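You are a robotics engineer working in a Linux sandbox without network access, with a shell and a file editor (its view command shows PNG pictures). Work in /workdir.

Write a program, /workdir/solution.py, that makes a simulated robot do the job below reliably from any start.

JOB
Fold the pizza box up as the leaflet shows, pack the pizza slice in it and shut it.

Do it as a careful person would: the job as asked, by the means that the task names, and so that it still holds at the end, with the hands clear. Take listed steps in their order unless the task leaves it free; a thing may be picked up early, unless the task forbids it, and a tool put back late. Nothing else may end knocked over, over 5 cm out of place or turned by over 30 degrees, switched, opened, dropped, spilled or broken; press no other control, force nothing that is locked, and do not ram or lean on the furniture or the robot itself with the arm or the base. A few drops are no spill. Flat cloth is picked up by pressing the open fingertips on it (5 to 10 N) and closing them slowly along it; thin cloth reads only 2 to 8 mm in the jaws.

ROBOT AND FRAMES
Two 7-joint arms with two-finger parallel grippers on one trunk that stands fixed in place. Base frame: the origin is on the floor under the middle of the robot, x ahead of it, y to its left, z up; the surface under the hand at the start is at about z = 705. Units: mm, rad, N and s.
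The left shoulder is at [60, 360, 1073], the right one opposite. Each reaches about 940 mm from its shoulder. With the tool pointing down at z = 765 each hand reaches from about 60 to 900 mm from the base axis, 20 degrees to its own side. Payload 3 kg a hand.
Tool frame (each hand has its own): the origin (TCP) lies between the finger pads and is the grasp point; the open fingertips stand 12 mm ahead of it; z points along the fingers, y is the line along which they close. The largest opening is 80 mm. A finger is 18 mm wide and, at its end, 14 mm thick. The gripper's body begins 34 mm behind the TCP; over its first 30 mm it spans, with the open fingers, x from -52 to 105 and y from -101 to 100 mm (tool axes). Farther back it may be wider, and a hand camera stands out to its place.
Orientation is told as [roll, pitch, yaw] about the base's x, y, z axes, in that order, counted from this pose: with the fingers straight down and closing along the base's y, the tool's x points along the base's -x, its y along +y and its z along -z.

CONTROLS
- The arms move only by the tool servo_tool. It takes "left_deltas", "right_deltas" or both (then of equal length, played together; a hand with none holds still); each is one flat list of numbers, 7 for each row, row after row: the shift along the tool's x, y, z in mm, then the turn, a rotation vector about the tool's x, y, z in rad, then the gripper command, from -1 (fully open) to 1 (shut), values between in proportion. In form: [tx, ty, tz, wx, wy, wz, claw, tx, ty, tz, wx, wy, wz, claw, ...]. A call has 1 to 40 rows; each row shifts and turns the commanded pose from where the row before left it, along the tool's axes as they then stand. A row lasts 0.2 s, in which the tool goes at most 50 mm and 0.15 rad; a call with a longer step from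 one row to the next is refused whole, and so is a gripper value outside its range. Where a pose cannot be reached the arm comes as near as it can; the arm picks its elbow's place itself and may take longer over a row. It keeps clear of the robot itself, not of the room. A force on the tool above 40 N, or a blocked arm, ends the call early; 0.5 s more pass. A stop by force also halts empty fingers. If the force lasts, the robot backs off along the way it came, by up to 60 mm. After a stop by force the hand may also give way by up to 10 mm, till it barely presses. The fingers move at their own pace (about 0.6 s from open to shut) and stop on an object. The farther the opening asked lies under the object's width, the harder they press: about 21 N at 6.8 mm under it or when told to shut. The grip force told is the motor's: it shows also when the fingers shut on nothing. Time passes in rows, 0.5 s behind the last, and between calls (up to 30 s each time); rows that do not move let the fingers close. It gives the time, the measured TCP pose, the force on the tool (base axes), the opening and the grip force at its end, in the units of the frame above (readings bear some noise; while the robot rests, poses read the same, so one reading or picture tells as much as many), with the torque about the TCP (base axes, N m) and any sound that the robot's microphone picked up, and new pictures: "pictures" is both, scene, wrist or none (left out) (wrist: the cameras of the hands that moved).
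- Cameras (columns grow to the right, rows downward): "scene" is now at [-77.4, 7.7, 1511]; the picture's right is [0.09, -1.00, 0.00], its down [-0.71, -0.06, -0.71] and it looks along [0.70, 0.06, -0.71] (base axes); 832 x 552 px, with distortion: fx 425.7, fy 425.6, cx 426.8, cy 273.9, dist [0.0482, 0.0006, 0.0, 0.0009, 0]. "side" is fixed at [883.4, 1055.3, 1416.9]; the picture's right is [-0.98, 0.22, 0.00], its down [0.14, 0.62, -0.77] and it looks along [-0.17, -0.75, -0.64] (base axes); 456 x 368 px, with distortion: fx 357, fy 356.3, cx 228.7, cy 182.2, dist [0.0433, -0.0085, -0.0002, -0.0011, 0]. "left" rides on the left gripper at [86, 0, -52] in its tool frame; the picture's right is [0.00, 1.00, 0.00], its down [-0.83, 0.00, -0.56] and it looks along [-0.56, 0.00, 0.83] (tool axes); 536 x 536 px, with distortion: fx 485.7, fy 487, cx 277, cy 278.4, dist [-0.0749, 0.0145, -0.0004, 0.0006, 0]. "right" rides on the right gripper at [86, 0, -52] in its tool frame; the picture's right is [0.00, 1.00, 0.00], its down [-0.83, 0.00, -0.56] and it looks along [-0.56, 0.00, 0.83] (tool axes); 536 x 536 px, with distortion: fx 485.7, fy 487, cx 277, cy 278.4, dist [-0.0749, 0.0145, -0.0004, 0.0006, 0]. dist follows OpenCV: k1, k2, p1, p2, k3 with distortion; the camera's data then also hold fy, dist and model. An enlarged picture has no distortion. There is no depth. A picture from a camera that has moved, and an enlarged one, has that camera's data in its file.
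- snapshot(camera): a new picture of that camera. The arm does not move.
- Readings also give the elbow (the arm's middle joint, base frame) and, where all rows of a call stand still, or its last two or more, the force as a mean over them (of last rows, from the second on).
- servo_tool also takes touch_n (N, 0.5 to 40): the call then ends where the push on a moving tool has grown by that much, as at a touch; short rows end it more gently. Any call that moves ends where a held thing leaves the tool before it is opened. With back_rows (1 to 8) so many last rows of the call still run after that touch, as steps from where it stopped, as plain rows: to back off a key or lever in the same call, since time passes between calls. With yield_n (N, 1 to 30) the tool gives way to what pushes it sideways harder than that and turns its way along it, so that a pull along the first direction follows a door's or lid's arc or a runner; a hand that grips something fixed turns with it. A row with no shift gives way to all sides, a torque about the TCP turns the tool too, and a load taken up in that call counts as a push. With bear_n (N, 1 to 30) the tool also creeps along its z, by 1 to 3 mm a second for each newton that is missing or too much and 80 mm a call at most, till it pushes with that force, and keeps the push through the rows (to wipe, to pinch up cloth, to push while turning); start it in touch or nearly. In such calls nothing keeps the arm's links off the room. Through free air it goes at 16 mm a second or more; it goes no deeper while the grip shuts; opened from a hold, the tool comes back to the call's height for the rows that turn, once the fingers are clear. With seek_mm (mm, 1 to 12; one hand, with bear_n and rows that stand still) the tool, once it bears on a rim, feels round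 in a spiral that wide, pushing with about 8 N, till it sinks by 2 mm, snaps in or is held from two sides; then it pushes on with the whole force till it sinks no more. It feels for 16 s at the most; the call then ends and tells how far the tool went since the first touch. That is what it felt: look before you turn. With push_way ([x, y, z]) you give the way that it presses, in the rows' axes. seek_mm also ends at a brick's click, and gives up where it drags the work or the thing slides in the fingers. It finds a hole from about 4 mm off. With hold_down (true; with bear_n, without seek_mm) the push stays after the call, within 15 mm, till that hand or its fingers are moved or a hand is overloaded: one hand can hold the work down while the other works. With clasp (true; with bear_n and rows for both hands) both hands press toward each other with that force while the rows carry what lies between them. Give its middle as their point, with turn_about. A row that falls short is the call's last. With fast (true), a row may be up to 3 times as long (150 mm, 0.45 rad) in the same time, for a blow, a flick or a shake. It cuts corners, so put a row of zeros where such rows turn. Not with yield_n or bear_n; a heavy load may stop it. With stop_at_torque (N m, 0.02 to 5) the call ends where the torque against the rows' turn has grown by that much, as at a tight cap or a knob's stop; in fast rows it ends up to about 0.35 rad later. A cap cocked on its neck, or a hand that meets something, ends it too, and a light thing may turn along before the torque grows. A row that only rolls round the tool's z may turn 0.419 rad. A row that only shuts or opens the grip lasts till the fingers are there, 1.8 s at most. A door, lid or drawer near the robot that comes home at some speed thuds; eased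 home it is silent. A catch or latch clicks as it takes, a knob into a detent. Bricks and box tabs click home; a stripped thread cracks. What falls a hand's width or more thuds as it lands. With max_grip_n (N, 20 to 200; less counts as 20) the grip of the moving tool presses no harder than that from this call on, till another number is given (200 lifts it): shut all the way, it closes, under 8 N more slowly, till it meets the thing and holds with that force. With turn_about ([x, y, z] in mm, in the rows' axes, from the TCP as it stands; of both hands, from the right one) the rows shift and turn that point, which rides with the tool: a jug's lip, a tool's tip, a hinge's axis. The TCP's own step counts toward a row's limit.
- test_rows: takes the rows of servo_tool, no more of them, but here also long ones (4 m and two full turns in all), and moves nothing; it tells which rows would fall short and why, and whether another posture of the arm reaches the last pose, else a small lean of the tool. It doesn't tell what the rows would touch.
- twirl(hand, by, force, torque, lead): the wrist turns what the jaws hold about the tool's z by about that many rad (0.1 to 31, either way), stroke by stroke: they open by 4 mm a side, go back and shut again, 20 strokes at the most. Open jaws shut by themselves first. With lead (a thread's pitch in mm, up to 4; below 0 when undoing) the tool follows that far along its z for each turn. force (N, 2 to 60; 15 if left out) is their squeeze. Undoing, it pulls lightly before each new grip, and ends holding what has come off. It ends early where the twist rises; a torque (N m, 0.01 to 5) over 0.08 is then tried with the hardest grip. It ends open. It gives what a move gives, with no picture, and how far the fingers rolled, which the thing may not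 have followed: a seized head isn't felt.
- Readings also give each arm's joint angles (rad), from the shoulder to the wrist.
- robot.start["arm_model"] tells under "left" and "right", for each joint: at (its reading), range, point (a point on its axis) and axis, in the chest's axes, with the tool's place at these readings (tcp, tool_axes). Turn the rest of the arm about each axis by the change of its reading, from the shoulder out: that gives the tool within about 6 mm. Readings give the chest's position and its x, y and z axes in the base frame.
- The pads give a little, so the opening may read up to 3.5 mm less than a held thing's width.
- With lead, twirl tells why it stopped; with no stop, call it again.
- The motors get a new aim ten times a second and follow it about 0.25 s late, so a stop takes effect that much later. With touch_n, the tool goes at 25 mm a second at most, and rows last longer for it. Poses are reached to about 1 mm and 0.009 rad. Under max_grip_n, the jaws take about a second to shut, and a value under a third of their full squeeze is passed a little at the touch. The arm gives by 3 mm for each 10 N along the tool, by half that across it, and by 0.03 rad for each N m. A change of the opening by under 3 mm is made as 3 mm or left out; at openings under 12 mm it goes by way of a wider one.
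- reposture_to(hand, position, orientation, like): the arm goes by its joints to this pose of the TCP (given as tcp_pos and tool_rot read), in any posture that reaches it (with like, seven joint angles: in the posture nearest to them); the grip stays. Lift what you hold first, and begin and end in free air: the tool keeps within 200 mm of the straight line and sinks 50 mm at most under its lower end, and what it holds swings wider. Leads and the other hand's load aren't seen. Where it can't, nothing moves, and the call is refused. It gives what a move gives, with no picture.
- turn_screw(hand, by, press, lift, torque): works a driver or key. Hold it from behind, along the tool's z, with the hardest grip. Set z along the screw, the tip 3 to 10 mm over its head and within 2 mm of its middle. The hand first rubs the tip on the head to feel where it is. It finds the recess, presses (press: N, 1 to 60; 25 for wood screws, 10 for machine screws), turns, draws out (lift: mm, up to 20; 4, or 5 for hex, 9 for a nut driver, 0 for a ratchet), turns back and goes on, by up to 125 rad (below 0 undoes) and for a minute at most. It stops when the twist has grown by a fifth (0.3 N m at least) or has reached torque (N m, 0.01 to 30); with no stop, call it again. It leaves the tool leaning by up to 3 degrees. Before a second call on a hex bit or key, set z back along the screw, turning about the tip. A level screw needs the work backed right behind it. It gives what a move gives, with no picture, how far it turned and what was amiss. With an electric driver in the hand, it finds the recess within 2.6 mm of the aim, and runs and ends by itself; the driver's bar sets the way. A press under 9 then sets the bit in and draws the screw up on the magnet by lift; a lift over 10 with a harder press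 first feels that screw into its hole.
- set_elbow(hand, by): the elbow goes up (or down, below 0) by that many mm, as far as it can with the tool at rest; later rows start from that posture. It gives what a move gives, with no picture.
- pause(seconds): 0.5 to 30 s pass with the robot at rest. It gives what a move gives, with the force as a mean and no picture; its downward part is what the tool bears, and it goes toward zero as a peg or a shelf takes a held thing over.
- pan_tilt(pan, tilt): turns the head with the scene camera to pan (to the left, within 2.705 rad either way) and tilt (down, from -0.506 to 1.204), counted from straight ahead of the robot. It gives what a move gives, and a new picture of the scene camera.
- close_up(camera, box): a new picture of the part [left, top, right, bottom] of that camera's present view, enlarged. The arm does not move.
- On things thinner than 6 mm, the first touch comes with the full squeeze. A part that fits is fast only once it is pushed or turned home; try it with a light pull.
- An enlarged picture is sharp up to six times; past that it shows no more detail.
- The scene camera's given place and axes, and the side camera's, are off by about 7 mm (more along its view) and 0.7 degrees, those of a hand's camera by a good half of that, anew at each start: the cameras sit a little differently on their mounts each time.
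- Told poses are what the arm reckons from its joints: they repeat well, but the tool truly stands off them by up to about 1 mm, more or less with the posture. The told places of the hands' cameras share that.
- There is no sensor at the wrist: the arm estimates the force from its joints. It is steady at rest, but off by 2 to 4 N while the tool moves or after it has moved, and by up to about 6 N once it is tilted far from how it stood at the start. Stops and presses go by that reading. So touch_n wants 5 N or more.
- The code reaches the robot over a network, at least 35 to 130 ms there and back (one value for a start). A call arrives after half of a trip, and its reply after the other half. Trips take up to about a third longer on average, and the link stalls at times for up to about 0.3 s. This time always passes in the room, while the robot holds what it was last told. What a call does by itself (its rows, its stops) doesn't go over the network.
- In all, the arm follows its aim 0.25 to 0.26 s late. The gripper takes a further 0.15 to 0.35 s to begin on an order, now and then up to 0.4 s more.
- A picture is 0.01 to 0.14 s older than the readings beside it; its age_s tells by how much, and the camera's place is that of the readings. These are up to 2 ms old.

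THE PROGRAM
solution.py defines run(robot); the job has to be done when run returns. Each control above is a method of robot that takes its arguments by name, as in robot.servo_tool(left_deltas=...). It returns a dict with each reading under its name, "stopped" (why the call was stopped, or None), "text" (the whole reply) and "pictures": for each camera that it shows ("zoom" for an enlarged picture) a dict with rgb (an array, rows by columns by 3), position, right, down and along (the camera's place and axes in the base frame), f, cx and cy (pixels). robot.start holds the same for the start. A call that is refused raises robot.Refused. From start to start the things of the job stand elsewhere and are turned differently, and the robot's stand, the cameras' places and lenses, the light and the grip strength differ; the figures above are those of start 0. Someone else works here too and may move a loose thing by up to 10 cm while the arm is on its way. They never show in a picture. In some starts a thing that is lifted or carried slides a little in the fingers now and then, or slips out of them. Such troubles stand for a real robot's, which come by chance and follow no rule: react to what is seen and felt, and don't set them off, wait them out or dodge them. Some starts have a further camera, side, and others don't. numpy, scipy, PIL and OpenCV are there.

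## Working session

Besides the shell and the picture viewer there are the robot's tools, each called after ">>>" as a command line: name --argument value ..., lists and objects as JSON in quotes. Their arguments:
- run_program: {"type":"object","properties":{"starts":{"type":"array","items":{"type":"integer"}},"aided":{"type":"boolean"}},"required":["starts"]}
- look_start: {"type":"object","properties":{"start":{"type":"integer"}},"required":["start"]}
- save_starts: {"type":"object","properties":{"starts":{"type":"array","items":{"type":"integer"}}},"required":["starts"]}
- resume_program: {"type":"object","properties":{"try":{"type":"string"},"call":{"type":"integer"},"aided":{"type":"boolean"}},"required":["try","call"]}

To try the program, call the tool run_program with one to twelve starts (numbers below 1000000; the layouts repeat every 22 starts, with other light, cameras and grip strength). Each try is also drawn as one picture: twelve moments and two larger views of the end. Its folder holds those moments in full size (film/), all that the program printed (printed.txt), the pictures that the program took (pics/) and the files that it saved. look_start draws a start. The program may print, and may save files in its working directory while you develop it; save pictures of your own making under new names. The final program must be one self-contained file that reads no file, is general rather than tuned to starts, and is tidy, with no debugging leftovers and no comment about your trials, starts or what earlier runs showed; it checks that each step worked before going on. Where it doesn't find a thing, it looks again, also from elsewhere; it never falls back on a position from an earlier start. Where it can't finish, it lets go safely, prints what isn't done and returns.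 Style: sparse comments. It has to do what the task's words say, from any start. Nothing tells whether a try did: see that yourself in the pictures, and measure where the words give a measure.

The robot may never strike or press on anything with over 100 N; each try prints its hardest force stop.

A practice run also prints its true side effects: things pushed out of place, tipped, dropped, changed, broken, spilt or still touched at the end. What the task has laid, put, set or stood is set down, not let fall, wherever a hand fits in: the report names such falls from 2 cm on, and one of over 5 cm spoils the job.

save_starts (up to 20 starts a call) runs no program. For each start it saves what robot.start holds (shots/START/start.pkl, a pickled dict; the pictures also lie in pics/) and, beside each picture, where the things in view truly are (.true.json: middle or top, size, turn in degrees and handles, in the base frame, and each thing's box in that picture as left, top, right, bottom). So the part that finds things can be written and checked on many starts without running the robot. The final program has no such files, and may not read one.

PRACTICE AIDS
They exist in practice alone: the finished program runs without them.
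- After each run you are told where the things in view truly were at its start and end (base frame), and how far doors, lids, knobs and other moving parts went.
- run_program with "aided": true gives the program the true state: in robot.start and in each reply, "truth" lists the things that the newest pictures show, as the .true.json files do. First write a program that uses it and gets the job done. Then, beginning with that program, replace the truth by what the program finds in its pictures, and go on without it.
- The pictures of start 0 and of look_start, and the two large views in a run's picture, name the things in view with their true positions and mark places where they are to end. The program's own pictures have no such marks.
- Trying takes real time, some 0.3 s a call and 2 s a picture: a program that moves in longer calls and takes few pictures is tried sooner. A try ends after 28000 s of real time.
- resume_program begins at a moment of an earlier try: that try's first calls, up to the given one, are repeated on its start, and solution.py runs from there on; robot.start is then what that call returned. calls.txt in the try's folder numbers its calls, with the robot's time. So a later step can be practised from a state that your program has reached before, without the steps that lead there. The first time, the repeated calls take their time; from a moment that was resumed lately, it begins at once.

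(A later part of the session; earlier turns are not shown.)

```bash
cd /workdir; cp solution.py /tmp/sol_before.py; src/mk; cmp solution.py /tmp/sol_before.py && echo same; wc solution.py; diff -r src src_069 | head; ls runs | tail -15
```

```text
same
 1233  6874 56207 solution.py
066_start211
067_start209
068_start209
069_start201
069_start207
069_start209
069_start210
069_start212
069_start213
069_start214
069_start215
069_start216
069_start217
069_start218
069_start219
```

>>> run_program --starts '[220,221,222,223,224,225,226,227,228,229,230,231]'

```text
start 220: the program ran to its end; ended at 846 s after 363 calls; force stops 0; side effects: none; picture: runs/070_start220/film.png
truly, at the start (base frame, mm): pizza box middle [685.0, 222.0, 706.0], turned 1.0 degrees; pizza slice middle [682.0, -125.0, 726.0], turned -88.0 degrees; pizza box inside top [685.0, 224.0, 708.0], turned 1.0 degrees; pizza box left lid wing middle [588.0, 426.0, 706.0], turned to 0.0 degrees (shut 90.0, open 0.0); pizza box left back ear middle [578.0, 321.0, 706.0], turned to 0.0 degrees (shut 90.0, open 0.0); pizza box lid middle [682.0, 424.0, 706.0], turned to 0.0 degrees (shut 90.0, open 0.0); pizza box back wall middle [684.0, 326.0, 706.0], turned to -0.0 degrees (shut 90.0, open 0.0); pizza box lid flap middle [681.0, 518.0, 706.0], turned to 0.0 degrees (shut 90.0, open 0.0); pizza box left side middle [579.0, 221.0, 706.0], turned to -0.0 degrees (shut 90.0, open 0.0); pizza box right lid wing middle [776.0, 429.0, 706.0], turned to 0.0 degrees (shut 90.0, open 0.0); pizza plate middle [687.0, -125.0, 714.0], turned -88.0 degrees; pizza box right back ear middle [790.0, 324.0, 706.0], turned to 0.0 degrees (shut 90.0, open 0.0); coffee mill crank middle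 [840.0, -487.0, 903.0], turned to 0.0 degrees (shut 0.0, open 360.0); pizza box left front ear middle [581.0, 120.0, 706.0], turned to -0.0 degrees (shut 90.0, open 0.0); pizza box right side middle [791.0, 224.0, 706.0], turned to -0.0 degrees (shut 90.0, open 0.0); pizza box front wall middle [687.0, 118.0, 706.0], turned to -0.0 degrees (shut 90.0, open 0.0)
truly, at the end (base frame, mm): pizza box middle [605.0, 90.0, 706.0], turned 4.0 degrees; pizza slice middle [602.0, 92.0, 724.0], turned -85.0 degrees; pizza box inside top [605.0, 92.0, 708.0], turned 4.0 degrees; pizza box wall top middle [610.0, 20.0, 765.0], turned to 91.0 degrees (shut 90.0, open 0.0); pizza box front wall middle [610.0, 16.0, 736.0], turned to 89.5 degrees (shut 90.0, open 0.0); pizza box inner wall middle [610.0, 23.0, 736.0], turned to 88.3 degrees (shut 90.0, open 0.0); pizza box lid flap middle [609.0, 28.0, 737.0], turned to 86.3 degrees (shut 90.0, open 0.0); pizza box left front ear middle [563.0, 16.0, 736.0], turned to 89.6 degrees (shut 90.0, open 0.0); pizza box right front ear middle [657.0, 23.0, 736.0], turned to 89.6 degrees (shut 90.0, open 0.0); pizza plate middle [687.0, -125.0, 714.0], turned -88.0 degrees; pizza box back wall middle [599.0, 165.0, 736.0], turned to 87.9 degrees (shut 90.0, open 0.0); pizza box right back ear middle [647.0, 165.0, 736.0], turned to 89.5 degrees (shut 90.0, open 0.0); pizza box left back ear middle [552.0, 158.0, 736.0], turned to 89.5 degrees (shut 90.0, open 0.0); pizza box lid middle [604.0, 98.0, 764.0], turned to 93.5 degrees (shut 90.0, open 0.0); pizza box left lid wing middle [533.0, 89.0, 741.0], turned to 90.5 degrees (shut 90.0, open 0.0); pizza box right lid wing middle [674.0, 100.0, 741.0], turned to 94.7 degrees (shut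 90.0, open 0.0)
truly, parts that move: pizza box left lid wing turns from 90 (shut) to 0 (open) degrees: 0 at the start, 0 to 158.4 on the way, 90.5 at the end; pizza box left back ear turns from 90 (shut) to 0 (open) degrees: 0 at the start, -27.8 to 148 on the way, 89.5 at the end; pizza box lid turns from 90 (shut) to 0 (open) degrees: 0 at the start, -0.4 to 93.5 on the way, 93.5 at the end; pizza box back wall turns from 90 (shut) to 0 (open) degrees: -0 at the start, -3.7 to 90.4 on the way, 87.9 at the end; pizza box lid flap turns from 90 (shut) to 0 (open) degrees: 0 at the start, 0 to 115.6 on the way, 86.3 at the end; pizza box left side turns from 90 (shut) to 0 (open) degrees: -0 at the start, -1.6 to 148.4 on the way, 89.6 at the end; pizza box right lid wing turns from 90 (shut) to 0 (open) degrees: 0 at the start, 0 to 159.7 on the way, 94.7 at the end; pizza box right back ear turns from 90 (shut) to 0 (open) degrees: 0 at the start, -27.9 to 147.4 on the way, 89.5 at the end
The box is folded, packed and shut.

start 221: the program ran to its end; ended at 874 s after 384 calls; force stops 0; side effects: none; picture: runs/070_start221/film.png
truly, at the start (base frame, mm): pizza box middle [662.0, 131.0, 706.0], turned -8.0 degrees; pizza slice middle [669.0, -164.0, 726.0], turned -97.0 degrees; pizza box inside top [662.0, 133.0, 708.0], turned -8.0 degrees; pizza box left lid wing middle [596.0, 347.0, 706.0], turned to 0.0 degrees (shut 90.0, open 0.0); pizza box left back ear middle [570.0, 244.0, 706.0], turned to 0.0 degrees (shut 90.0, open 0.0); pizza box lid middle [689.0, 332.0, 706.0], turned to 0.0 degrees (shut 90.0, open 0.0); pizza box back wall middle [676.0, 234.0, 706.0], turned to -0.0 degrees (shut 90.0, open 0.0);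 pizza box left side middle [557.0, 145.0, 706.0], turned to -0.0 degrees (shut 90.0, open 0.0); pizza box lid flap middle [701.0, 424.0, 706.0], turned to 0.0 degrees (shut 90.0, open 0.0); pizza box inner wall middle [639.0, -37.0, 706.0], turned to -0.0 degrees (shut 90.0, open 0.0); pizza plate middle [674.0, -165.0, 714.0], turned -97.0 degrees; pizza box left front ear middle [544.0, 46.0, 706.0], turned to -0.0 degrees (shut 90.0, open 0.0); pizza box wall top middle [644.0, -4.0, 706.0], turned to -0.0 degrees (shut 90.0, open 0.0); pizza box front wall middle [648.0, 28.0, 706.0], turned to -0.0 degrees (shut 90.0, open 0.0); pizza box right lid wing middle [783.0, 322.0, 706.0], turned to 0.0 degrees (shut 90.0, open 0.0); pizza box right back ear middle [780.0, 216.0, 706.0], turned to 0.0 degrees (shut 90.0, open 0.0)
truly, at the end (base frame, mm): pizza box middle [585.0, 80.0, 706.0], turned 4.0 degrees; pizza slice middle [584.0, 84.0, 724.0], turned -85.0 degrees; pizza box inside top [585.0, 82.0, 708.0], turned 4.0 degrees; pizza box wall top middle [590.0, 9.0, 765.0], turned to 91.3 degrees (shut 90.0, open 0.0); pizza box front wall middle [591.0, 6.0, 736.0], turned to 89.5 degrees (shut 90.0, open 0.0); pizza box inner wall middle [590.0, 13.0, 736.0], turned to 88.0 degrees (shut 90.0, open 0.0); pizza box lid flap middle [590.0, 17.0, 737.0], turned to 86.2 degrees (shut 90.0, open 0.0); pizza box left front ear middle [543.0, 6.0, 736.0], turned to 89.6 degrees (shut 90.0, open 0.0); pizza box right front ear middle [637.0, 13.0, 736.0], turned to 89.6 degrees (shut 90.0, open 0.0); pizza plate middle [674.0, -165.0, 714.0], turned -97.0 degrees; pizza box back wall middle [580.0, 155.0, 736.0], turned to 88.0 degrees (shut 90.0, open 0.0);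 pizza box left back ear middle [533.0, 147.0, 736.0], turned to 89.5 degrees (shut 90.0, open 0.0); pizza box right back ear middle [627.0, 154.0, 736.0], turned to 89.5 degrees (shut 90.0, open 0.0); pizza box lid middle [585.0, 87.0, 763.0], turned to 93.7 degrees (shut 90.0, open 0.0); pizza box right lid wing middle [654.0, 89.0, 741.0], turned to 96.4 degrees (shut 90.0, open 0.0); pizza box left lid wing middle [514.0, 79.0, 741.0], turned to 92.2 degrees (shut 90.0, open 0.0)
truly, parts that move: pizza box left lid wing turns from 90 (shut) to 0 (open) degrees: 0 at the start, 0 to 160.8 on the way, 92.2 at the end; pizza box left back ear turns from 90 (shut) to 0 (open) degrees: 0 at the start, -28.5 to 148.1 on the way, 89.5 at the end; pizza box lid turns from 90 (shut) to 0 (open) degrees: 0 at the start, -0.8 to 93.7 on the way, 93.7 at the end; pizza box back wall turns from 90 (shut) to 0 (open) degrees: -0 at the start, -1.1 to 90.4 on the way, 88 at the end; pizza box left side turns from 90 (shut) to 0 (open) degrees: -0 at the start, -0.2 to 148.6 on the way, 89.9 at the end; pizza box lid flap turns from 90 (shut) to 0 (open) degrees: 0 at the start, 0 to 119.2 on the way, 86.2 at the end; pizza box inner wall turns from 90 (shut) to 0 (open) degrees: -0 at the start, -3.2 to 99.6 on the way, 88 at the end; pizza box left front ear turns from 90 (shut) to 0 (open) degrees: -0 at the start, -28.1 to 144.9 on the way, 89.6 at the end
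The box is folded, packed and shut.

start 222: the program ran to its end; ended at 900 s after 381 calls; force stops 0; side effects: none; picture: runs/070_start222/film.png
truly, at the start (base frame, mm): pizza box middle [626.0, 179.0, 706.0], turned 21.0 degrees; pizza slice middle [673.0, -182.0, 726.0], turned -92.0 degrees; pizza box inside top [625.0, 180.0, 708.0], turned 21.0 degrees; pizza box back wall middle [589.0, 276.0, 706.0], turned to -0.0 degrees (shut 90.0, open 0.0); pizza box right back ear middle [689.0, 310.0, 706.0], turned to 0.0 degrees (shut 90.0, open 0.0); pizza box lid middle [554.0, 368.0, 706.0], turned to 0.0 degrees (shut 90.0, open 0.0); pizza box right lid wing middle [641.0, 405.0, 706.0], turned to 0.0 degrees (shut 90.0, open 0.0); pizza box left back ear middle [491.0, 235.0, 706.0], turned to 0.0 degrees (shut 90.0, open 0.0); pizza box right side middle [725.0, 217.0, 706.0], turned to -0.0 degrees (shut 90.0, open 0.0); pizza plate middle [677.0, -182.0, 714.0], turned -92.0 degrees; pizza box left lid wing middle [465.0, 338.0, 706.0], turned to 0.0 degrees (shut 90.0, open 0.0); pizza box left side middle [526.0, 141.0, 706.0], turned to -0.0 degrees (shut 90.0, open 0.0); pizza box lid flap middle [521.0, 456.0, 706.0], turned to 0.0 degrees (shut 90.0, open 0.0); pizza box front wall middle [663.0, 82.0, 706.0], turned to -0.0 degrees (shut 90.0, open 0.0); pizza box right front ear middle [760.0, 123.0, 706.0], turned to -0.0 degrees (shut 90.0, open 0.0); pizza box wall top middle [674.0, 51.0, 706.0], turned to -0.0 degrees (shut 90.0, open 0.0)
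truly, at the end (base frame, mm): pizza box middle [586.0, 78.0, 706.0], turned 6.0 degrees; pizza slice middle [586.0, 81.0, 724.0], turned -84.0 degrees; pizza box inside top [586.0, 79.0, 708.0], turned 6.0 degrees; pizza box wall top middle [593.0, 7.0, 766.0], turned to 79.4 degrees (shut 90.0, open 0.0); pizza box front wall middle [593.0, 4.0, 736.0], turned to 89.6 degrees (shut 90.0, open 0.0); pizza box inner wall middle [593.0, 11.0, 738.0], turned to 99.8 degrees (shut 90.0, open 0.0); pizza box lid flap middle [592.0, 15.0, 739.0], turned to 87.5 degrees (shut 90.0, open 0.0); pizza box right front ear middle [640.0, 12.0, 736.0], turned to 89.6 degrees (shut 90.0, open 0.0); pizza box left front ear middle [546.0, 3.0, 736.0], turned to 89.6 degrees (shut 90.0, open 0.0); pizza plate middle [677.0, -182.0, 714.0], turned -92.0 degrees; pizza box back wall middle [579.0, 152.0, 736.0], turned to 88.4 degrees (shut 90.0, open 0.0); pizza box lid middle [586.0, 84.0, 764.0], turned to 92.4 degrees (shut 90.0, open 0.0); pizza box right back ear middle [627.0, 153.0, 736.0], turned to 89.5 degrees (shut 90.0, open 0.0); pizza box left back ear middle [533.0, 144.0, 736.0], turned to 89.5 degrees (shut 90.0, open 0.0); pizza box right lid wing middle [656.0, 88.0, 742.0], turned to 94.2 degrees (shut 90.0, open 0.0); pizza box left lid wing middle [515.0, 74.0, 742.0], turned to 92.1 degrees (shut 90.0, open 0.0)
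truly, parts that move: pizza box back wall turns from 90 (shut) to 0 (open) degrees: -0 at the start, -23.6 to 90.4 on the way, 88.4 at the end; pizza box right back ear turns from 90 (shut) to 0 (open) degrees: 0 at the start, -25.8 to 147.8 on the way, 89.5 at the end; pizza box lid turns from 90 (shut) to 0 (open) degrees: 0 at the start, 0 to 92.4 on the way, 92.4 at the end; pizza box right lid wing turns from 90 (shut) to 0 (open) degrees: 0 at the start, 0 to 159.3 on the way, 94.2 at the end; pizza box left back ear turns from 90 (shut) to 0 (open) degrees: 0 at the start, -37.6 to 147.8 on the way, 89.5 at the end; pizza box right side turns from 90 (shut) to 0 (open) degrees: -0 at the start, -0 to 147.4 on the way, 89.4 at the end; pizza box left lid wing turns from 90 (shut) to 0 (open) degrees: 0 at the start, 0 to 159.5 on the way, 92.1 at the end; pizza box left side turns from 90 (shut) to 0 (open) degrees: -0 at the start, -0 to 150.8 on the way, 90.3 at the end
The box is folded, packed and shut.

start 223: the program ran to its end; ended at 906 s after 413 calls; force stops 0; side effects: none; picture: runs/070_start223/film.png
truly, at the start (base frame, mm): pizza box middle [635.0, 185.0, 706.0], turned -18.0 degrees; pizza slice middle [632.0, -128.0, 726.0], turned -89.0 degrees; pizza box inside top [636.0, 186.0, 708.0], turned -18.0 degrees; pizza plate middle [637.0, -128.0, 714.0], turned -89.0 degrees; pizza box inner wall middle [584.0, 23.0, 706.0], turned to -0.0 degrees (shut 90.0, open 0.0); pizza box left back ear middle [565.0, 312.0, 706.0], turned to 0.0 degrees (shut 90.0, open 0.0); pizza box back wall middle [667.0, 283.0, 706.0], turned to -0.0 degrees (shut 90.0, open 0.0); pizza box left lid wing middle [608.0, 409.0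, 706.0], turned to 0.0 degrees (shut 90.0, open 0.0); pizza box lid middle [697.0, 377.0, 706.0], turned to 0.0 degrees (shut 90.0, open 0.0); pizza box left side middle [534.0, 217.0, 706.0], turned to -0.0 degrees (shut 90.0, open 0.0); pizza box wall top middle [594.0, 54.0, 706.0], turned to -0.0 degrees (shut 90.0, open 0.0); pizza box right back ear middle [767.0, 248.0, 706.0], turned to 0.0 degrees (shut 90.0, open 0.0); pizza box right lid wing middle [788.0, 352.0, 706.0], turned to 0.0 degrees (shut 90.0, open 0.0); pizza box lid flap middle [725.0, 467.0, 706.0], turned to 0.0 degrees (shut 90.0, open 0.0); pizza box front wall middle [604.0, 86.0, 706.0], turned to -0.0 degrees (shut 90.0, open 0.0); pizza box right side middle [736.0, 152.0, 706.0], turned to -0.0 degrees (shut 90.0, open 0.0)
truly, at the end (base frame, mm): pizza box middle [585.0, 97.0, 706.0], turned 4.0 degrees; pizza box inside top [585.0, 99.0, 708.0], turned 4.0 degrees; pizza box wall top middle [590.0, 26.0, 766.0], turned to 86.1 degrees (shut 90.0, open 0.0); pizza box front wall middle [591.0, 23.0, 736.0], turned to 89.5 degrees (shut 90.0, open 0.0); pizza box lid flap middle [590.0, 34.0, 741.0], turned to 87.8 degrees (shut 90.0, open 0.0); pizza box inner wall middle [590.0, 30.0, 737.0], turned to 93.2 degrees (shut 90.0, open 0.0); pizza plate middle [637.0, -128.0, 714.0], turned -89.0 degrees; pizza box back wall middle [580.0, 172.0, 736.0], turned to 87.9 degrees (shut 90.0, open 0.0); pizza box lid middle [585.0, 104.0, 766.0], turned to 92.0 degrees (shut 90.0, open 0.0); pizza box left lid wing middle [514.0, 95.0, 743.0], turned to 92.4 degrees (shut 90.0, open 0.0); pizza box right lid wing middle [655.0, 106.0, 743.0], turned to 94.8 degrees (shut 90.0, open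 0.0); pizza box left side middle [509.0, 91.0, 736.0], turned to 89.3 degrees (shut 90.0, open 0.0); pizza box right side middle [662.0, 103.0, 736.0], turned to 89.3 degrees (shut 90.0, open 0.0); coffee mill middle [790.0, -420.0, 788.0], turned -90.0 degrees; coffee mill drawer middle [768.0, -420.0, 737.0], slid to 0.0 (shut 0.0, open 75.0); coffee mill crank middle [790.0, -487.0, 903.0], turned to 0.0 degrees (shut 0.0, open 360.0)
truly, parts that move: pizza box inner wall turns from 90 (shut) to 0 (open) degrees: -0 at the start, -0 to 126.4 on the way, 93.2 at the end; pizza box left back ear turns from 90 (shut) to 0 (open) degrees: 0 at the start, -28.1 to 148 on the way, 89.5 at the end; pizza box back wall turns from 90 (shut) to 0 (open) degrees: -0 at the start, -1.6 to 90.4 on the way, 87.9 at the end; pizza box left lid wing turns from 90 (shut) to 0 (open) degrees: 0 at the start, 0 to 160.6 on the way, 92.4 at the end; pizza box lid turns from 90 (shut) to 0 (open) degrees: 0 at the start, -0.9 to 92 on the way, 92 at the end; pizza box left side turns from 90 (shut) to 0 (open) degrees: -0 at the start, -2.1 to 148.5 on the way, 89.3 at the end; pizza box wall top turns from 90 (shut) to 0 (open) degrees: -0 at the start, -0.2 to 88.9 on the way, 86.1 at the end; pizza box right back ear turns from 90 (shut) to 0 (open) degrees: 0 at the start, -27.5 to 147.3 on the way, 89.5 at the end
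The box is folded, packed and shut.

start 224: the program ran to its end; ended at 852 s after 367 calls; force stops 0; side effects: none; picture: runs/070_start224/film.png
truly, at the start (base frame, mm): pizza box middle [615.0, 35.0, 706.0], turned -19.0 degrees; pizza slice middle [605.0, -288.0, 726.0], turned -69.0 degrees; pizza box inside top [615.0, 36.0, 708.0], turned -19.0 degrees; pizza plate middle [610.0, -286.0, 714.0], turned -69.0 degrees; pizza box inner wall middle [560.0, -125.0, 706.0], turned to -0.0 degrees (shut 90.0, open 0.0); pizza box left back ear middle [547.0, 164.0, 706.0], turned to 0.0 degrees (shut 90.0, open 0.0); pizza box wall top middle [571.0, -95.0, 706.0], turned to -0.0 degrees (shut 90.0, open 0.0); pizza box left lid wing middle [592.0, 260.0, 706.0], turned to 0.0 degrees (shut 90.0, open 0.0); pizza box front wall middle [581.0, -63.0, 706.0], turned to -0.0 degrees (shut 90.0, open 0.0); pizza box right front ear middle [683.0, -94.0, 706.0], turned to -0.0 degrees (shut 90.0, open 0.0); pizza box back wall middle [648.0, 133.0, 706.0], turned to -0.0 degrees (shut 90.0, open 0.0); pizza box lid middle [680.0, 226.0, 706.0], turned to 0.0 degrees (shut 90.0, open 0.0); pizza box left side middle [514.0, 69.0, 706.0], turned to -0.0 degrees (shut 90.0, open 0.0); pizza box lid flap middle [710.0, 315.0, 706.0], turned to 0.0 degrees (shut 90.0, open 0.0); pizza box left front ear middle [482.0, -26.0, 706.0], turned to -0.0 degrees (shut 90.0, open 0.0); pizza box right lid wing middle [770.0, 199.0, 706.0], turned to 0.0 degrees (shut 90.0, open 0.0)
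truly, at the end (base frame, mm): pizza box middle [570.0, 77.0, 706.0], turned 5.0 degrees; pizza box inside top [570.0, 78.0, 708.0], turned 5.0 degrees; pizza box wall top middle [576.0, 6.0, 766.0], turned to 90.3 degrees (shut 90.0, open 0.0); pizza box front wall middle [577.0, 3.0, 736.0], turned to 89.5 degrees (shut 90.0, open 0.0); pizza box lid flap middle [576.0, 14.0, 742.0], turned to 88.1 degrees (shut 90.0, open 0.0); pizza box inner wall middle [576.0, 10.0, 736.0], turned to 89.0 degrees (shut 90.0, open 0.0); pizza box left front ear middle [529.0, 2.0, 736.0], turned to 89.6 degrees (shut 90.0, open 0.0); pizza box right front ear middle [623.0, 10.0, 736.0], turned to 89.6 degrees (shut 90.0, open 0.0); pizza box back wall middle [564.0, 152.0, 736.0], turned to 87.8 degrees (shut 90.0, open 0.0); pizza box lid middle [570.0, 84.0, 766.0], turned to 91.7 degrees (shut 90.0, open 0.0); pizza box left back ear middle [517.0, 143.0, 736.0], turned to 89.5 degrees (shut 90.0, open 0.0); pizza box right back ear middle [611.0, 151.0, 736.0], turned to 89.5 degrees (shut 90.0, open 0.0); pizza box left lid wing middle [498.0, 74.0, 744.0], turned to 90.0 degrees (shut 90.0, open 0.0); pizza box right lid wing middle [640.0, 86.0, 744.0], turned to 95.0 degrees (shut 90.0, open 0.0); pizza box left side middle [494.0, 70.0, 736.0], turned to 89.5 degrees (shut 90.0, open 0.0); pizza box right side middle [647.0, 83.0, 736.0], turned to 89.6 degrees (shut 90.0, open 0.0)
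truly, parts that move: pizza box inner wall turns from 90 (shut) to 0 (open) degrees: -0 at the start, -0 to 107.7 on the way, 89 at the end; pizza box left back ear turns from 90 (shut) to 0 (open) degrees: 0 at the start, -28.5 to 147.8 on the way, 89.5 at the end; pizza box wall top turns from 90 (shut) to 0 (open) degrees: -0 at the start, -0.2 to 113.7 on the way, 90.3 at the end; pizza box left lid wing turns from 90 (shut) to 0 (open) degrees: 0 at the start, 0 to 158.7 on the way, 90 at the end; pizza box front wall turns from 90 (shut) to 0 (open) degrees: -0 at the start, -2.1 to 90.5 on the way, 89.5 at the end; pizza box right front ear turns from 90 (shut) to 0 (open) degrees: -0 at the start, -30.3 to 144.9 on the way, 89.6 at the end; pizza box back wall turns from 90 (shut) to 0 (open) degrees: -0 at the start, -4.8 to 90.4 on the way, 87.8 at the end; pizza box lid turns from 90 (shut) to 0 (open) degrees: 0 at the start, -0.9 to 91.7 on the way, 91.7 at the end
The box is folded, packed and shut.

start 225: the program ran to its end; ended at 870 s after 366 calls; force stops 0; side effects: none; picture: runs/070_start225/film.png
truly, at the start (base frame, mm): pizza box middle [637.0, 255.0, 706.0], turned 14.0 degrees; pizza slice middle [630.0, -77.0, 726.0], turned -93.0 degrees; pizza box inside top [637.0, 257.0, 708.0], turned 14.0 degrees; pizza plate middle [635.0, -77.0, 714.0], turned -93.0 degrees; pizza box back wall middle [613.0, 356.0, 706.0], turned to -0.0 degrees (shut 90.0, open 0.0); pizza box left back ear middle [511.0, 327.0, 706.0], turned to 0.0 degrees (shut 90.0, open 0.0); pizza box lid middle [589.0, 452.0, 706.0], turned to 0.0 degrees (shut 90.0, open 0.0); pizza box left lid wing middle [497.0, 433.0, 706.0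], turned to 0.0 degrees (shut 90.0, open 0.0); pizza box left side middle [534.0, 230.0, 706.0], turned to -0.0 degrees (shut 90.0, open 0.0); pizza box right back ear middle [716.0, 378.0, 706.0], turned to 0.0 degrees (shut 90.0, open 0.0); pizza box left front ear middle [558.0, 133.0, 706.0], turned to -0.0 degrees (shut 90.0, open 0.0); pizza box right lid wing middle [680.0, 477.0, 706.0], turned to 0.0 degrees (shut 90.0, open 0.0); pizza box inner wall middle [677.0, 91.0, 706.0], turned to -0.0 degrees (shut 90.0, open 0.0); pizza box lid flap middle [567.0, 543.0, 706.0], turned to 0.0 degrees (shut 90.0, open 0.0); pizza box right side middle [740.0, 280.0, 706.0], turned to -0.0 degrees (shut 90.0, open 0.0); pizza box wall top middle [670.0, 122.0, 706.0], turned to -0.0 degrees (shut 90.0, open 0.0)
truly, at the end (base frame, mm): pizza box middle [568.0, 130.0, 706.0], turned 6.0 degrees; pizza box inside top [568.0, 132.0, 708.0], turned 6.0 degrees; pizza box wall top middle [576.0, 60.0, 766.0], turned to 86.5 degrees (shut 90.0, open 0.0); pizza box front wall middle [576.0, 56.0, 736.0], turned to 89.5 degrees (shut 90.0, open 0.0); pizza box lid flap middle [575.0, 68.0, 739.0], turned to 87.2 degrees (shut 90.0, open 0.0); pizza box inner wall middle [575.0, 63.0, 737.0], turned to 92.8 degrees (shut 90.0, open 0.0); pizza plate middle [635.0, -77.0, 714.0], turned -93.0 degrees; pizza box back wall middle [561.0, 205.0, 736.0], turned to 87.9 degrees (shut 90.0, open 0.0); pizza box lid middle [568.0, 137.0, 765.0], turned to 92.6 degrees (shut 90.0, open 0.0); pizza box left back ear middle [514.0, 196.0, 736.0], turned to 89.5 degrees (shut 90.0, open 0.0); pizza box left lid wing middle [497.0, 127.0, 743.0], turned to 92.6 degrees (shut 90.0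, open 0.0); pizza box right lid wing middle [638.0, 141.0, 743.0], turned to 94.1 degrees (shut 90.0, open 0.0); pizza box left side middle [492.0, 122.0, 736.0], turned to 89.5 degrees (shut 90.0, open 0.0); pizza box right side middle [645.0, 138.0, 736.0], turned to 89.5 degrees (shut 90.0, open 0.0); coffee mill middle [790.0, -370.0, 788.0], turned -90.0 degrees; coffee mill drawer middle [768.0, -370.0, 737.0], slid to 0.0 (shut 0.0, open 75.0)
truly, parts that move: pizza box back wall turns from 90 (shut) to 0 (open) degrees: -0 at the start, -1 to 90.4 on the way, 87.9 at the end; pizza box left back ear turns from 90 (shut) to 0 (open) degrees: 0 at the start, -28.5 to 147.8 on the way, 89.5 at the end; pizza box lid turns from 90 (shut) to 0 (open) degrees: 0 at the start, -0.8 to 92.6 on the way, 92.6 at the end; pizza box left lid wing turns from 90 (shut) to 0 (open) degrees: 0 at the start, 0 to 158.9 on the way, 92.6 at the end; pizza box left side turns from 90 (shut) to 0 (open) degrees: -0 at the start, -0.7 to 148.6 on the way, 89.5 at the end; pizza box right back ear turns from 90 (shut) to 0 (open) degrees: 0 at the start, -25.8 to 147.3 on the way, 89.5 at the end; pizza box left front ear turns from 90 (shut) to 0 (open) degrees: -0 at the start, -28.1 to 145.3 on the way, 89.6 at the end; pizza box right lid wing turns from 90 (shut) to 0 (open) degrees: 0 at the start, 0 to 159.1 on the way, 94.1 at the end
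The box is folded, packed and shut.

start 226: the program ran to its end; ended at 863 s after 361 calls; force stops 0; side effects: none; picture: runs/070_start226/film.png
truly, at the start (base frame, mm): pizza box middle [727.0, 214.0, 706.0], turned 19.0 degrees; pizza slice middle [752.0, -138.0, 726.0], turned -75.0 degrees; pizza box inside top [727.0, 216.0, 708.0], turned 19.0 degrees; pizza box left lid wing middle [571.0, 377.0, 706.0], turned to 0.0 degrees (shut 90.0, open 0.0); pizza box left back ear middle [594.0, 274.0, 706.0], turned to 0.0 degrees (shut 90.0, open 0.0); pizza box lid middle [661.0, 405.0, 706.0], turned to 0.0 degrees (shut 90.0, open 0.0); pizza box back wall middle [693.0, 312.0, 706.0], turned to -0.0 degrees (shut 90.0, open 0.0); pizza box lid flap middle [630.0, 493.0, 706.0], turned to 0.0 degrees (shut 90.0, open 0.0); pizza box left side middle [627.0, 179.0, 706.0], turned to -0.0 degrees (shut 90.0, open 0.0); pizza box left front ear middle [660.0, 85.0, 706.0], turned to -0.0 degrees (shut 90.0, open 0.0); pizza box right lid wing middle [749.0, 439.0, 706.0], turned to 0.0 degrees (shut 90.0, open 0.0); pizza box right back ear middle [795.0, 343.0, 706.0], turned to 0.0 degrees (shut 90.0, open 0.0); pizza plate middle [756.0, -137.0, 714.0], turned -75.0 degrees; pizza box inner wall middle [783.0, 54.0, 706.0], turned to -0.0 degrees (shut 90.0, open 0.0); pizza box wall top middle [772.0, 85.0, 706.0], turned to -0.0 degrees (shut 90.0, open 0.0); pizza box right side middle [828.0, 249.0, 706.0], turned to -0.0 degrees (shut 90.0, open 0.0)
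truly, at the end (base frame, mm): pizza box middle [643.0, 62.0, 706.0], turned 6.0 degrees; pizza box inside top [643.0, 64.0, 708.0], turned 6.0 degrees; pizza box wall top middle [651.0, -9.0, 765.0], turned to 90.9 degrees (shut 90.0, open 0.0); pizza box front wall middle [651.0, -12.0, 736.0], turned to 89.5 degrees (shut 90.0, open 0.0); pizza box lid flap middle [650.0, 0.0, 740.0], turned to 87.5 degrees (shut 90.0, open 0.0); pizza box inner wall middle [650.0, -5.0, 736.0], turned to 88.4 degrees (shut 90.0, open 0.0); pizza box left front ear middle [604.0, -14.0, 736.0], turned to 89.6 degrees (shut 90.0, open 0.0); pizza box right front ear middle [698.0, -3.0, 736.0], turned to 89.6 degrees (shut 90.0, open 0.0); pizza plate middle [756.0, -137.0, 714.0], turned -75.0 degrees; pizza box back wall middle [635.0, 137.0, 736.0], turned to 87.9 degrees (shut 90.0, open 0.0); pizza box lid middle [642.0, 69.0, 765.0], turned to 92.3 degrees (shut 90.0, open 0.0); pizza box right back ear middle [682.0, 138.0, 736.0], turned to 89.5 degrees (shut 90.0, open 0.0); pizza box left back ear middle [588.0, 127.0, 736.0], turned to 89.5 degrees (shut 90.0, open 0.0); pizza box right lid wing middle [713.0, 73.0, 743.0], turned to 94.3 degrees (shut 90.0, open 0.0); pizza box left lid wing middle [571.0, 58.0, 743.0], turned to 90.4 degrees (shut 90.0, open 0.0); pizza box left side middle [567.0, 54.0, 736.0], turned to 89.9 degrees (shut 90.0, open 0.0)
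truly, parts that move: pizza box left lid wing turns from 90 (shut) to 0 (open) degrees: 0 at the start, 0 to 157.2 on the way, 90.4 at the end; pizza box left back ear turns from 90 (shut) to 0 (open) degrees: 0 at the start, -28.1 to 147.5 on the way, 89.5 at the end; pizza box lid turns from 90 (shut) to 0 (open) degrees: 0 at the start, -0.8 to 92.3 on the way, 92.3 at the end; pizza box back wall turns from 90 (shut) to 0 (open) degrees: -0 at the start, -1.8 to 90.4 on the way, 87.9 at the end; pizza box lid flap turns from 90 (shut) to 0 (open) degrees: 0 at the start, 0 to 114.5 on the way, 87.5 at the end; pizza box left side turns from 90 (shut) to 0 (open) degrees: -0 at the start, -1.6 to 148.5 on the way, 89.9 at the end; pizza box left front ear turns from 90 (shut) to 0 (open) degrees: -0 at the start, -27.8 to 145 on the way, 89.6 at the end; pizza box right lid wing turns from 90 (shut) to 0 (open) degrees: 0 at the start, 0 to 159.4 on the way, 94.3 at the end
The box is folded, packed and shut.

start 227: the program ran to its end; ended at 843 s after 364 calls; force stops 0; side effects: none; picture: runs/070_start227/film.png
truly, at the start (base frame, mm): pizza box middle [654.0, 172.0, 706.0], turned -20.0 degrees; pizza slice middle [665.0, -188.0, 726.0], turned -89.0 degrees; pizza box inside top [654.0, 174.0, 708.0], turned -20.0 degrees; pizza box left back ear middle [588.0, 302.0, 706.0], turned to 0.0 degrees (shut 90.0, open 0.0); pizza box left side middle [554.0, 208.0, 706.0], turned to -0.0 degrees (shut 90.0, open 0.0); pizza box left lid wing middle [634.0, 397.0, 706.0], turned to 0.0 degrees (shut 90.0, open 0.0); pizza box back wall middle [689.0, 270.0, 706.0], turned to -0.0 degrees (shut 90.0, open 0.0); pizza box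 left front ear middle [520.0, 114.0, 706.0], turned to -0.0 degrees (shut 90.0, open 0.0); pizza plate middle [669.0, -188.0, 714.0], turned -89.0 degrees; pizza box lid middle [722.0, 362.0, 706.0], turned to 0.0 degrees (shut 90.0, open 0.0); pizza box front wall middle [619.0, 74.0, 706.0], turned to -0.0 degrees (shut 90.0, open 0.0); pizza box inner wall middle [597.0, 13.0, 706.0], turned to -0.0 degrees (shut 90.0, open 0.0); pizza box lid flap middle [754.0, 451.0, 706.0], turned to 0.0 degrees (shut 90.0, open 0.0); pizza box wall top middle [608.0, 43.0, 706.0], turned to -0.0 degrees (shut 90.0, open 0.0); pizza box right back ear middle [787.0, 231.0, 706.0], turned to 0.0 degrees (shut 90.0, open 0.0); pizza box right lid wing middle [812.0, 334.0, 706.0], turned to 0.0 degrees (shut 90.0, open 0.0)
truly, at the end (base frame, mm): pizza box middle [590.0, 79.0, 706.0], turned 5.0 degrees; pizza slice middle [588.0, 80.0, 724.0], turned -85.0 degrees; pizza box inside top [590.0, 80.0, 708.0], turned 5.0 degrees; pizza box wall top middle [596.0, 8.0, 765.0], turned to 90.6 degrees (shut 90.0, open 0.0); pizza box front wall middle [596.0, 5.0, 736.0], turned to 89.5 degrees (shut 90.0, open 0.0); pizza box inner wall middle [596.0, 12.0, 736.0], turned to 88.7 degrees (shut 90.0, open 0.0); pizza box lid flap middle [595.0, 16.0, 737.0], turned to 86.4 degrees (shut 90.0, open 0.0); pizza box left front ear middle [549.0, 4.0, 736.0], turned to 89.6 degrees (shut 90.0, open 0.0); pizza box right front ear middle [643.0, 12.0, 736.0], turned to 89.6 degrees (shut 90.0, open 0.0); pizza plate middle [669.0, -188.0, 714.0], turned -89.0 degrees; pizza box back wall middle [584.0, 154.0, 736.0], turned to 87.9 degrees (shut 90.0, open 0.0); pizza box left back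 ear middle [537.0, 146.0, 736.0], turned to 89.5 degrees (shut 90.0, open 0.0); pizza box lid middle [590.0, 86.0, 764.0], turned to 93.5 degrees (shut 90.0, open 0.0); pizza box right back ear middle [632.0, 153.0, 736.0], turned to 89.5 degrees (shut 90.0, open 0.0); pizza box left lid wing middle [519.0, 77.0, 741.0], turned to 92.3 degrees (shut 90.0, open 0.0); pizza box right lid wing middle [659.0, 88.0, 742.0], turned to 96.1 degrees (shut 90.0, open 0.0)
truly, parts that move: pizza box left back ear turns from 90 (shut) to 0 (open) degrees: 0 at the start, -30.8 to 148.6 on the way, 89.5 at the end; pizza box left side turns from 90 (shut) to 0 (open) degrees: -0 at the start, -0.2 to 149.2 on the way, 89.8 at the end; pizza box left lid wing turns from 90 (shut) to 0 (open) degrees: 0 at the start, 0 to 160 on the way, 92.3 at the end; pizza box back wall turns from 90 (shut) to 0 (open) degrees: -0 at the start, -4 to 90.4 on the way, 87.9 at the end; pizza box left front ear turns from 90 (shut) to 0 (open) degrees: -0 at the start, -30.3 to 144.3 on the way, 89.6 at the end; pizza box lid turns from 90 (shut) to 0 (open) degrees: 0 at the start, -0.8 to 93.5 on the way, 93.5 at the end; pizza box front wall turns from 90 (shut) to 0 (open) degrees: -0 at the start, -2.5 to 90.5 on the way, 89.5 at the end; pizza box inner wall turns from 90 (shut) to 0 (open) degrees: -0 at the start, -2.7 to 103.2 on the way, 88.7 at the end
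The box is folded, packed and shut.

start 228: the program ran to its end; ended at 877 s after 367 calls; force stops 0; side effects: none; picture: runs/070_start228/film.png
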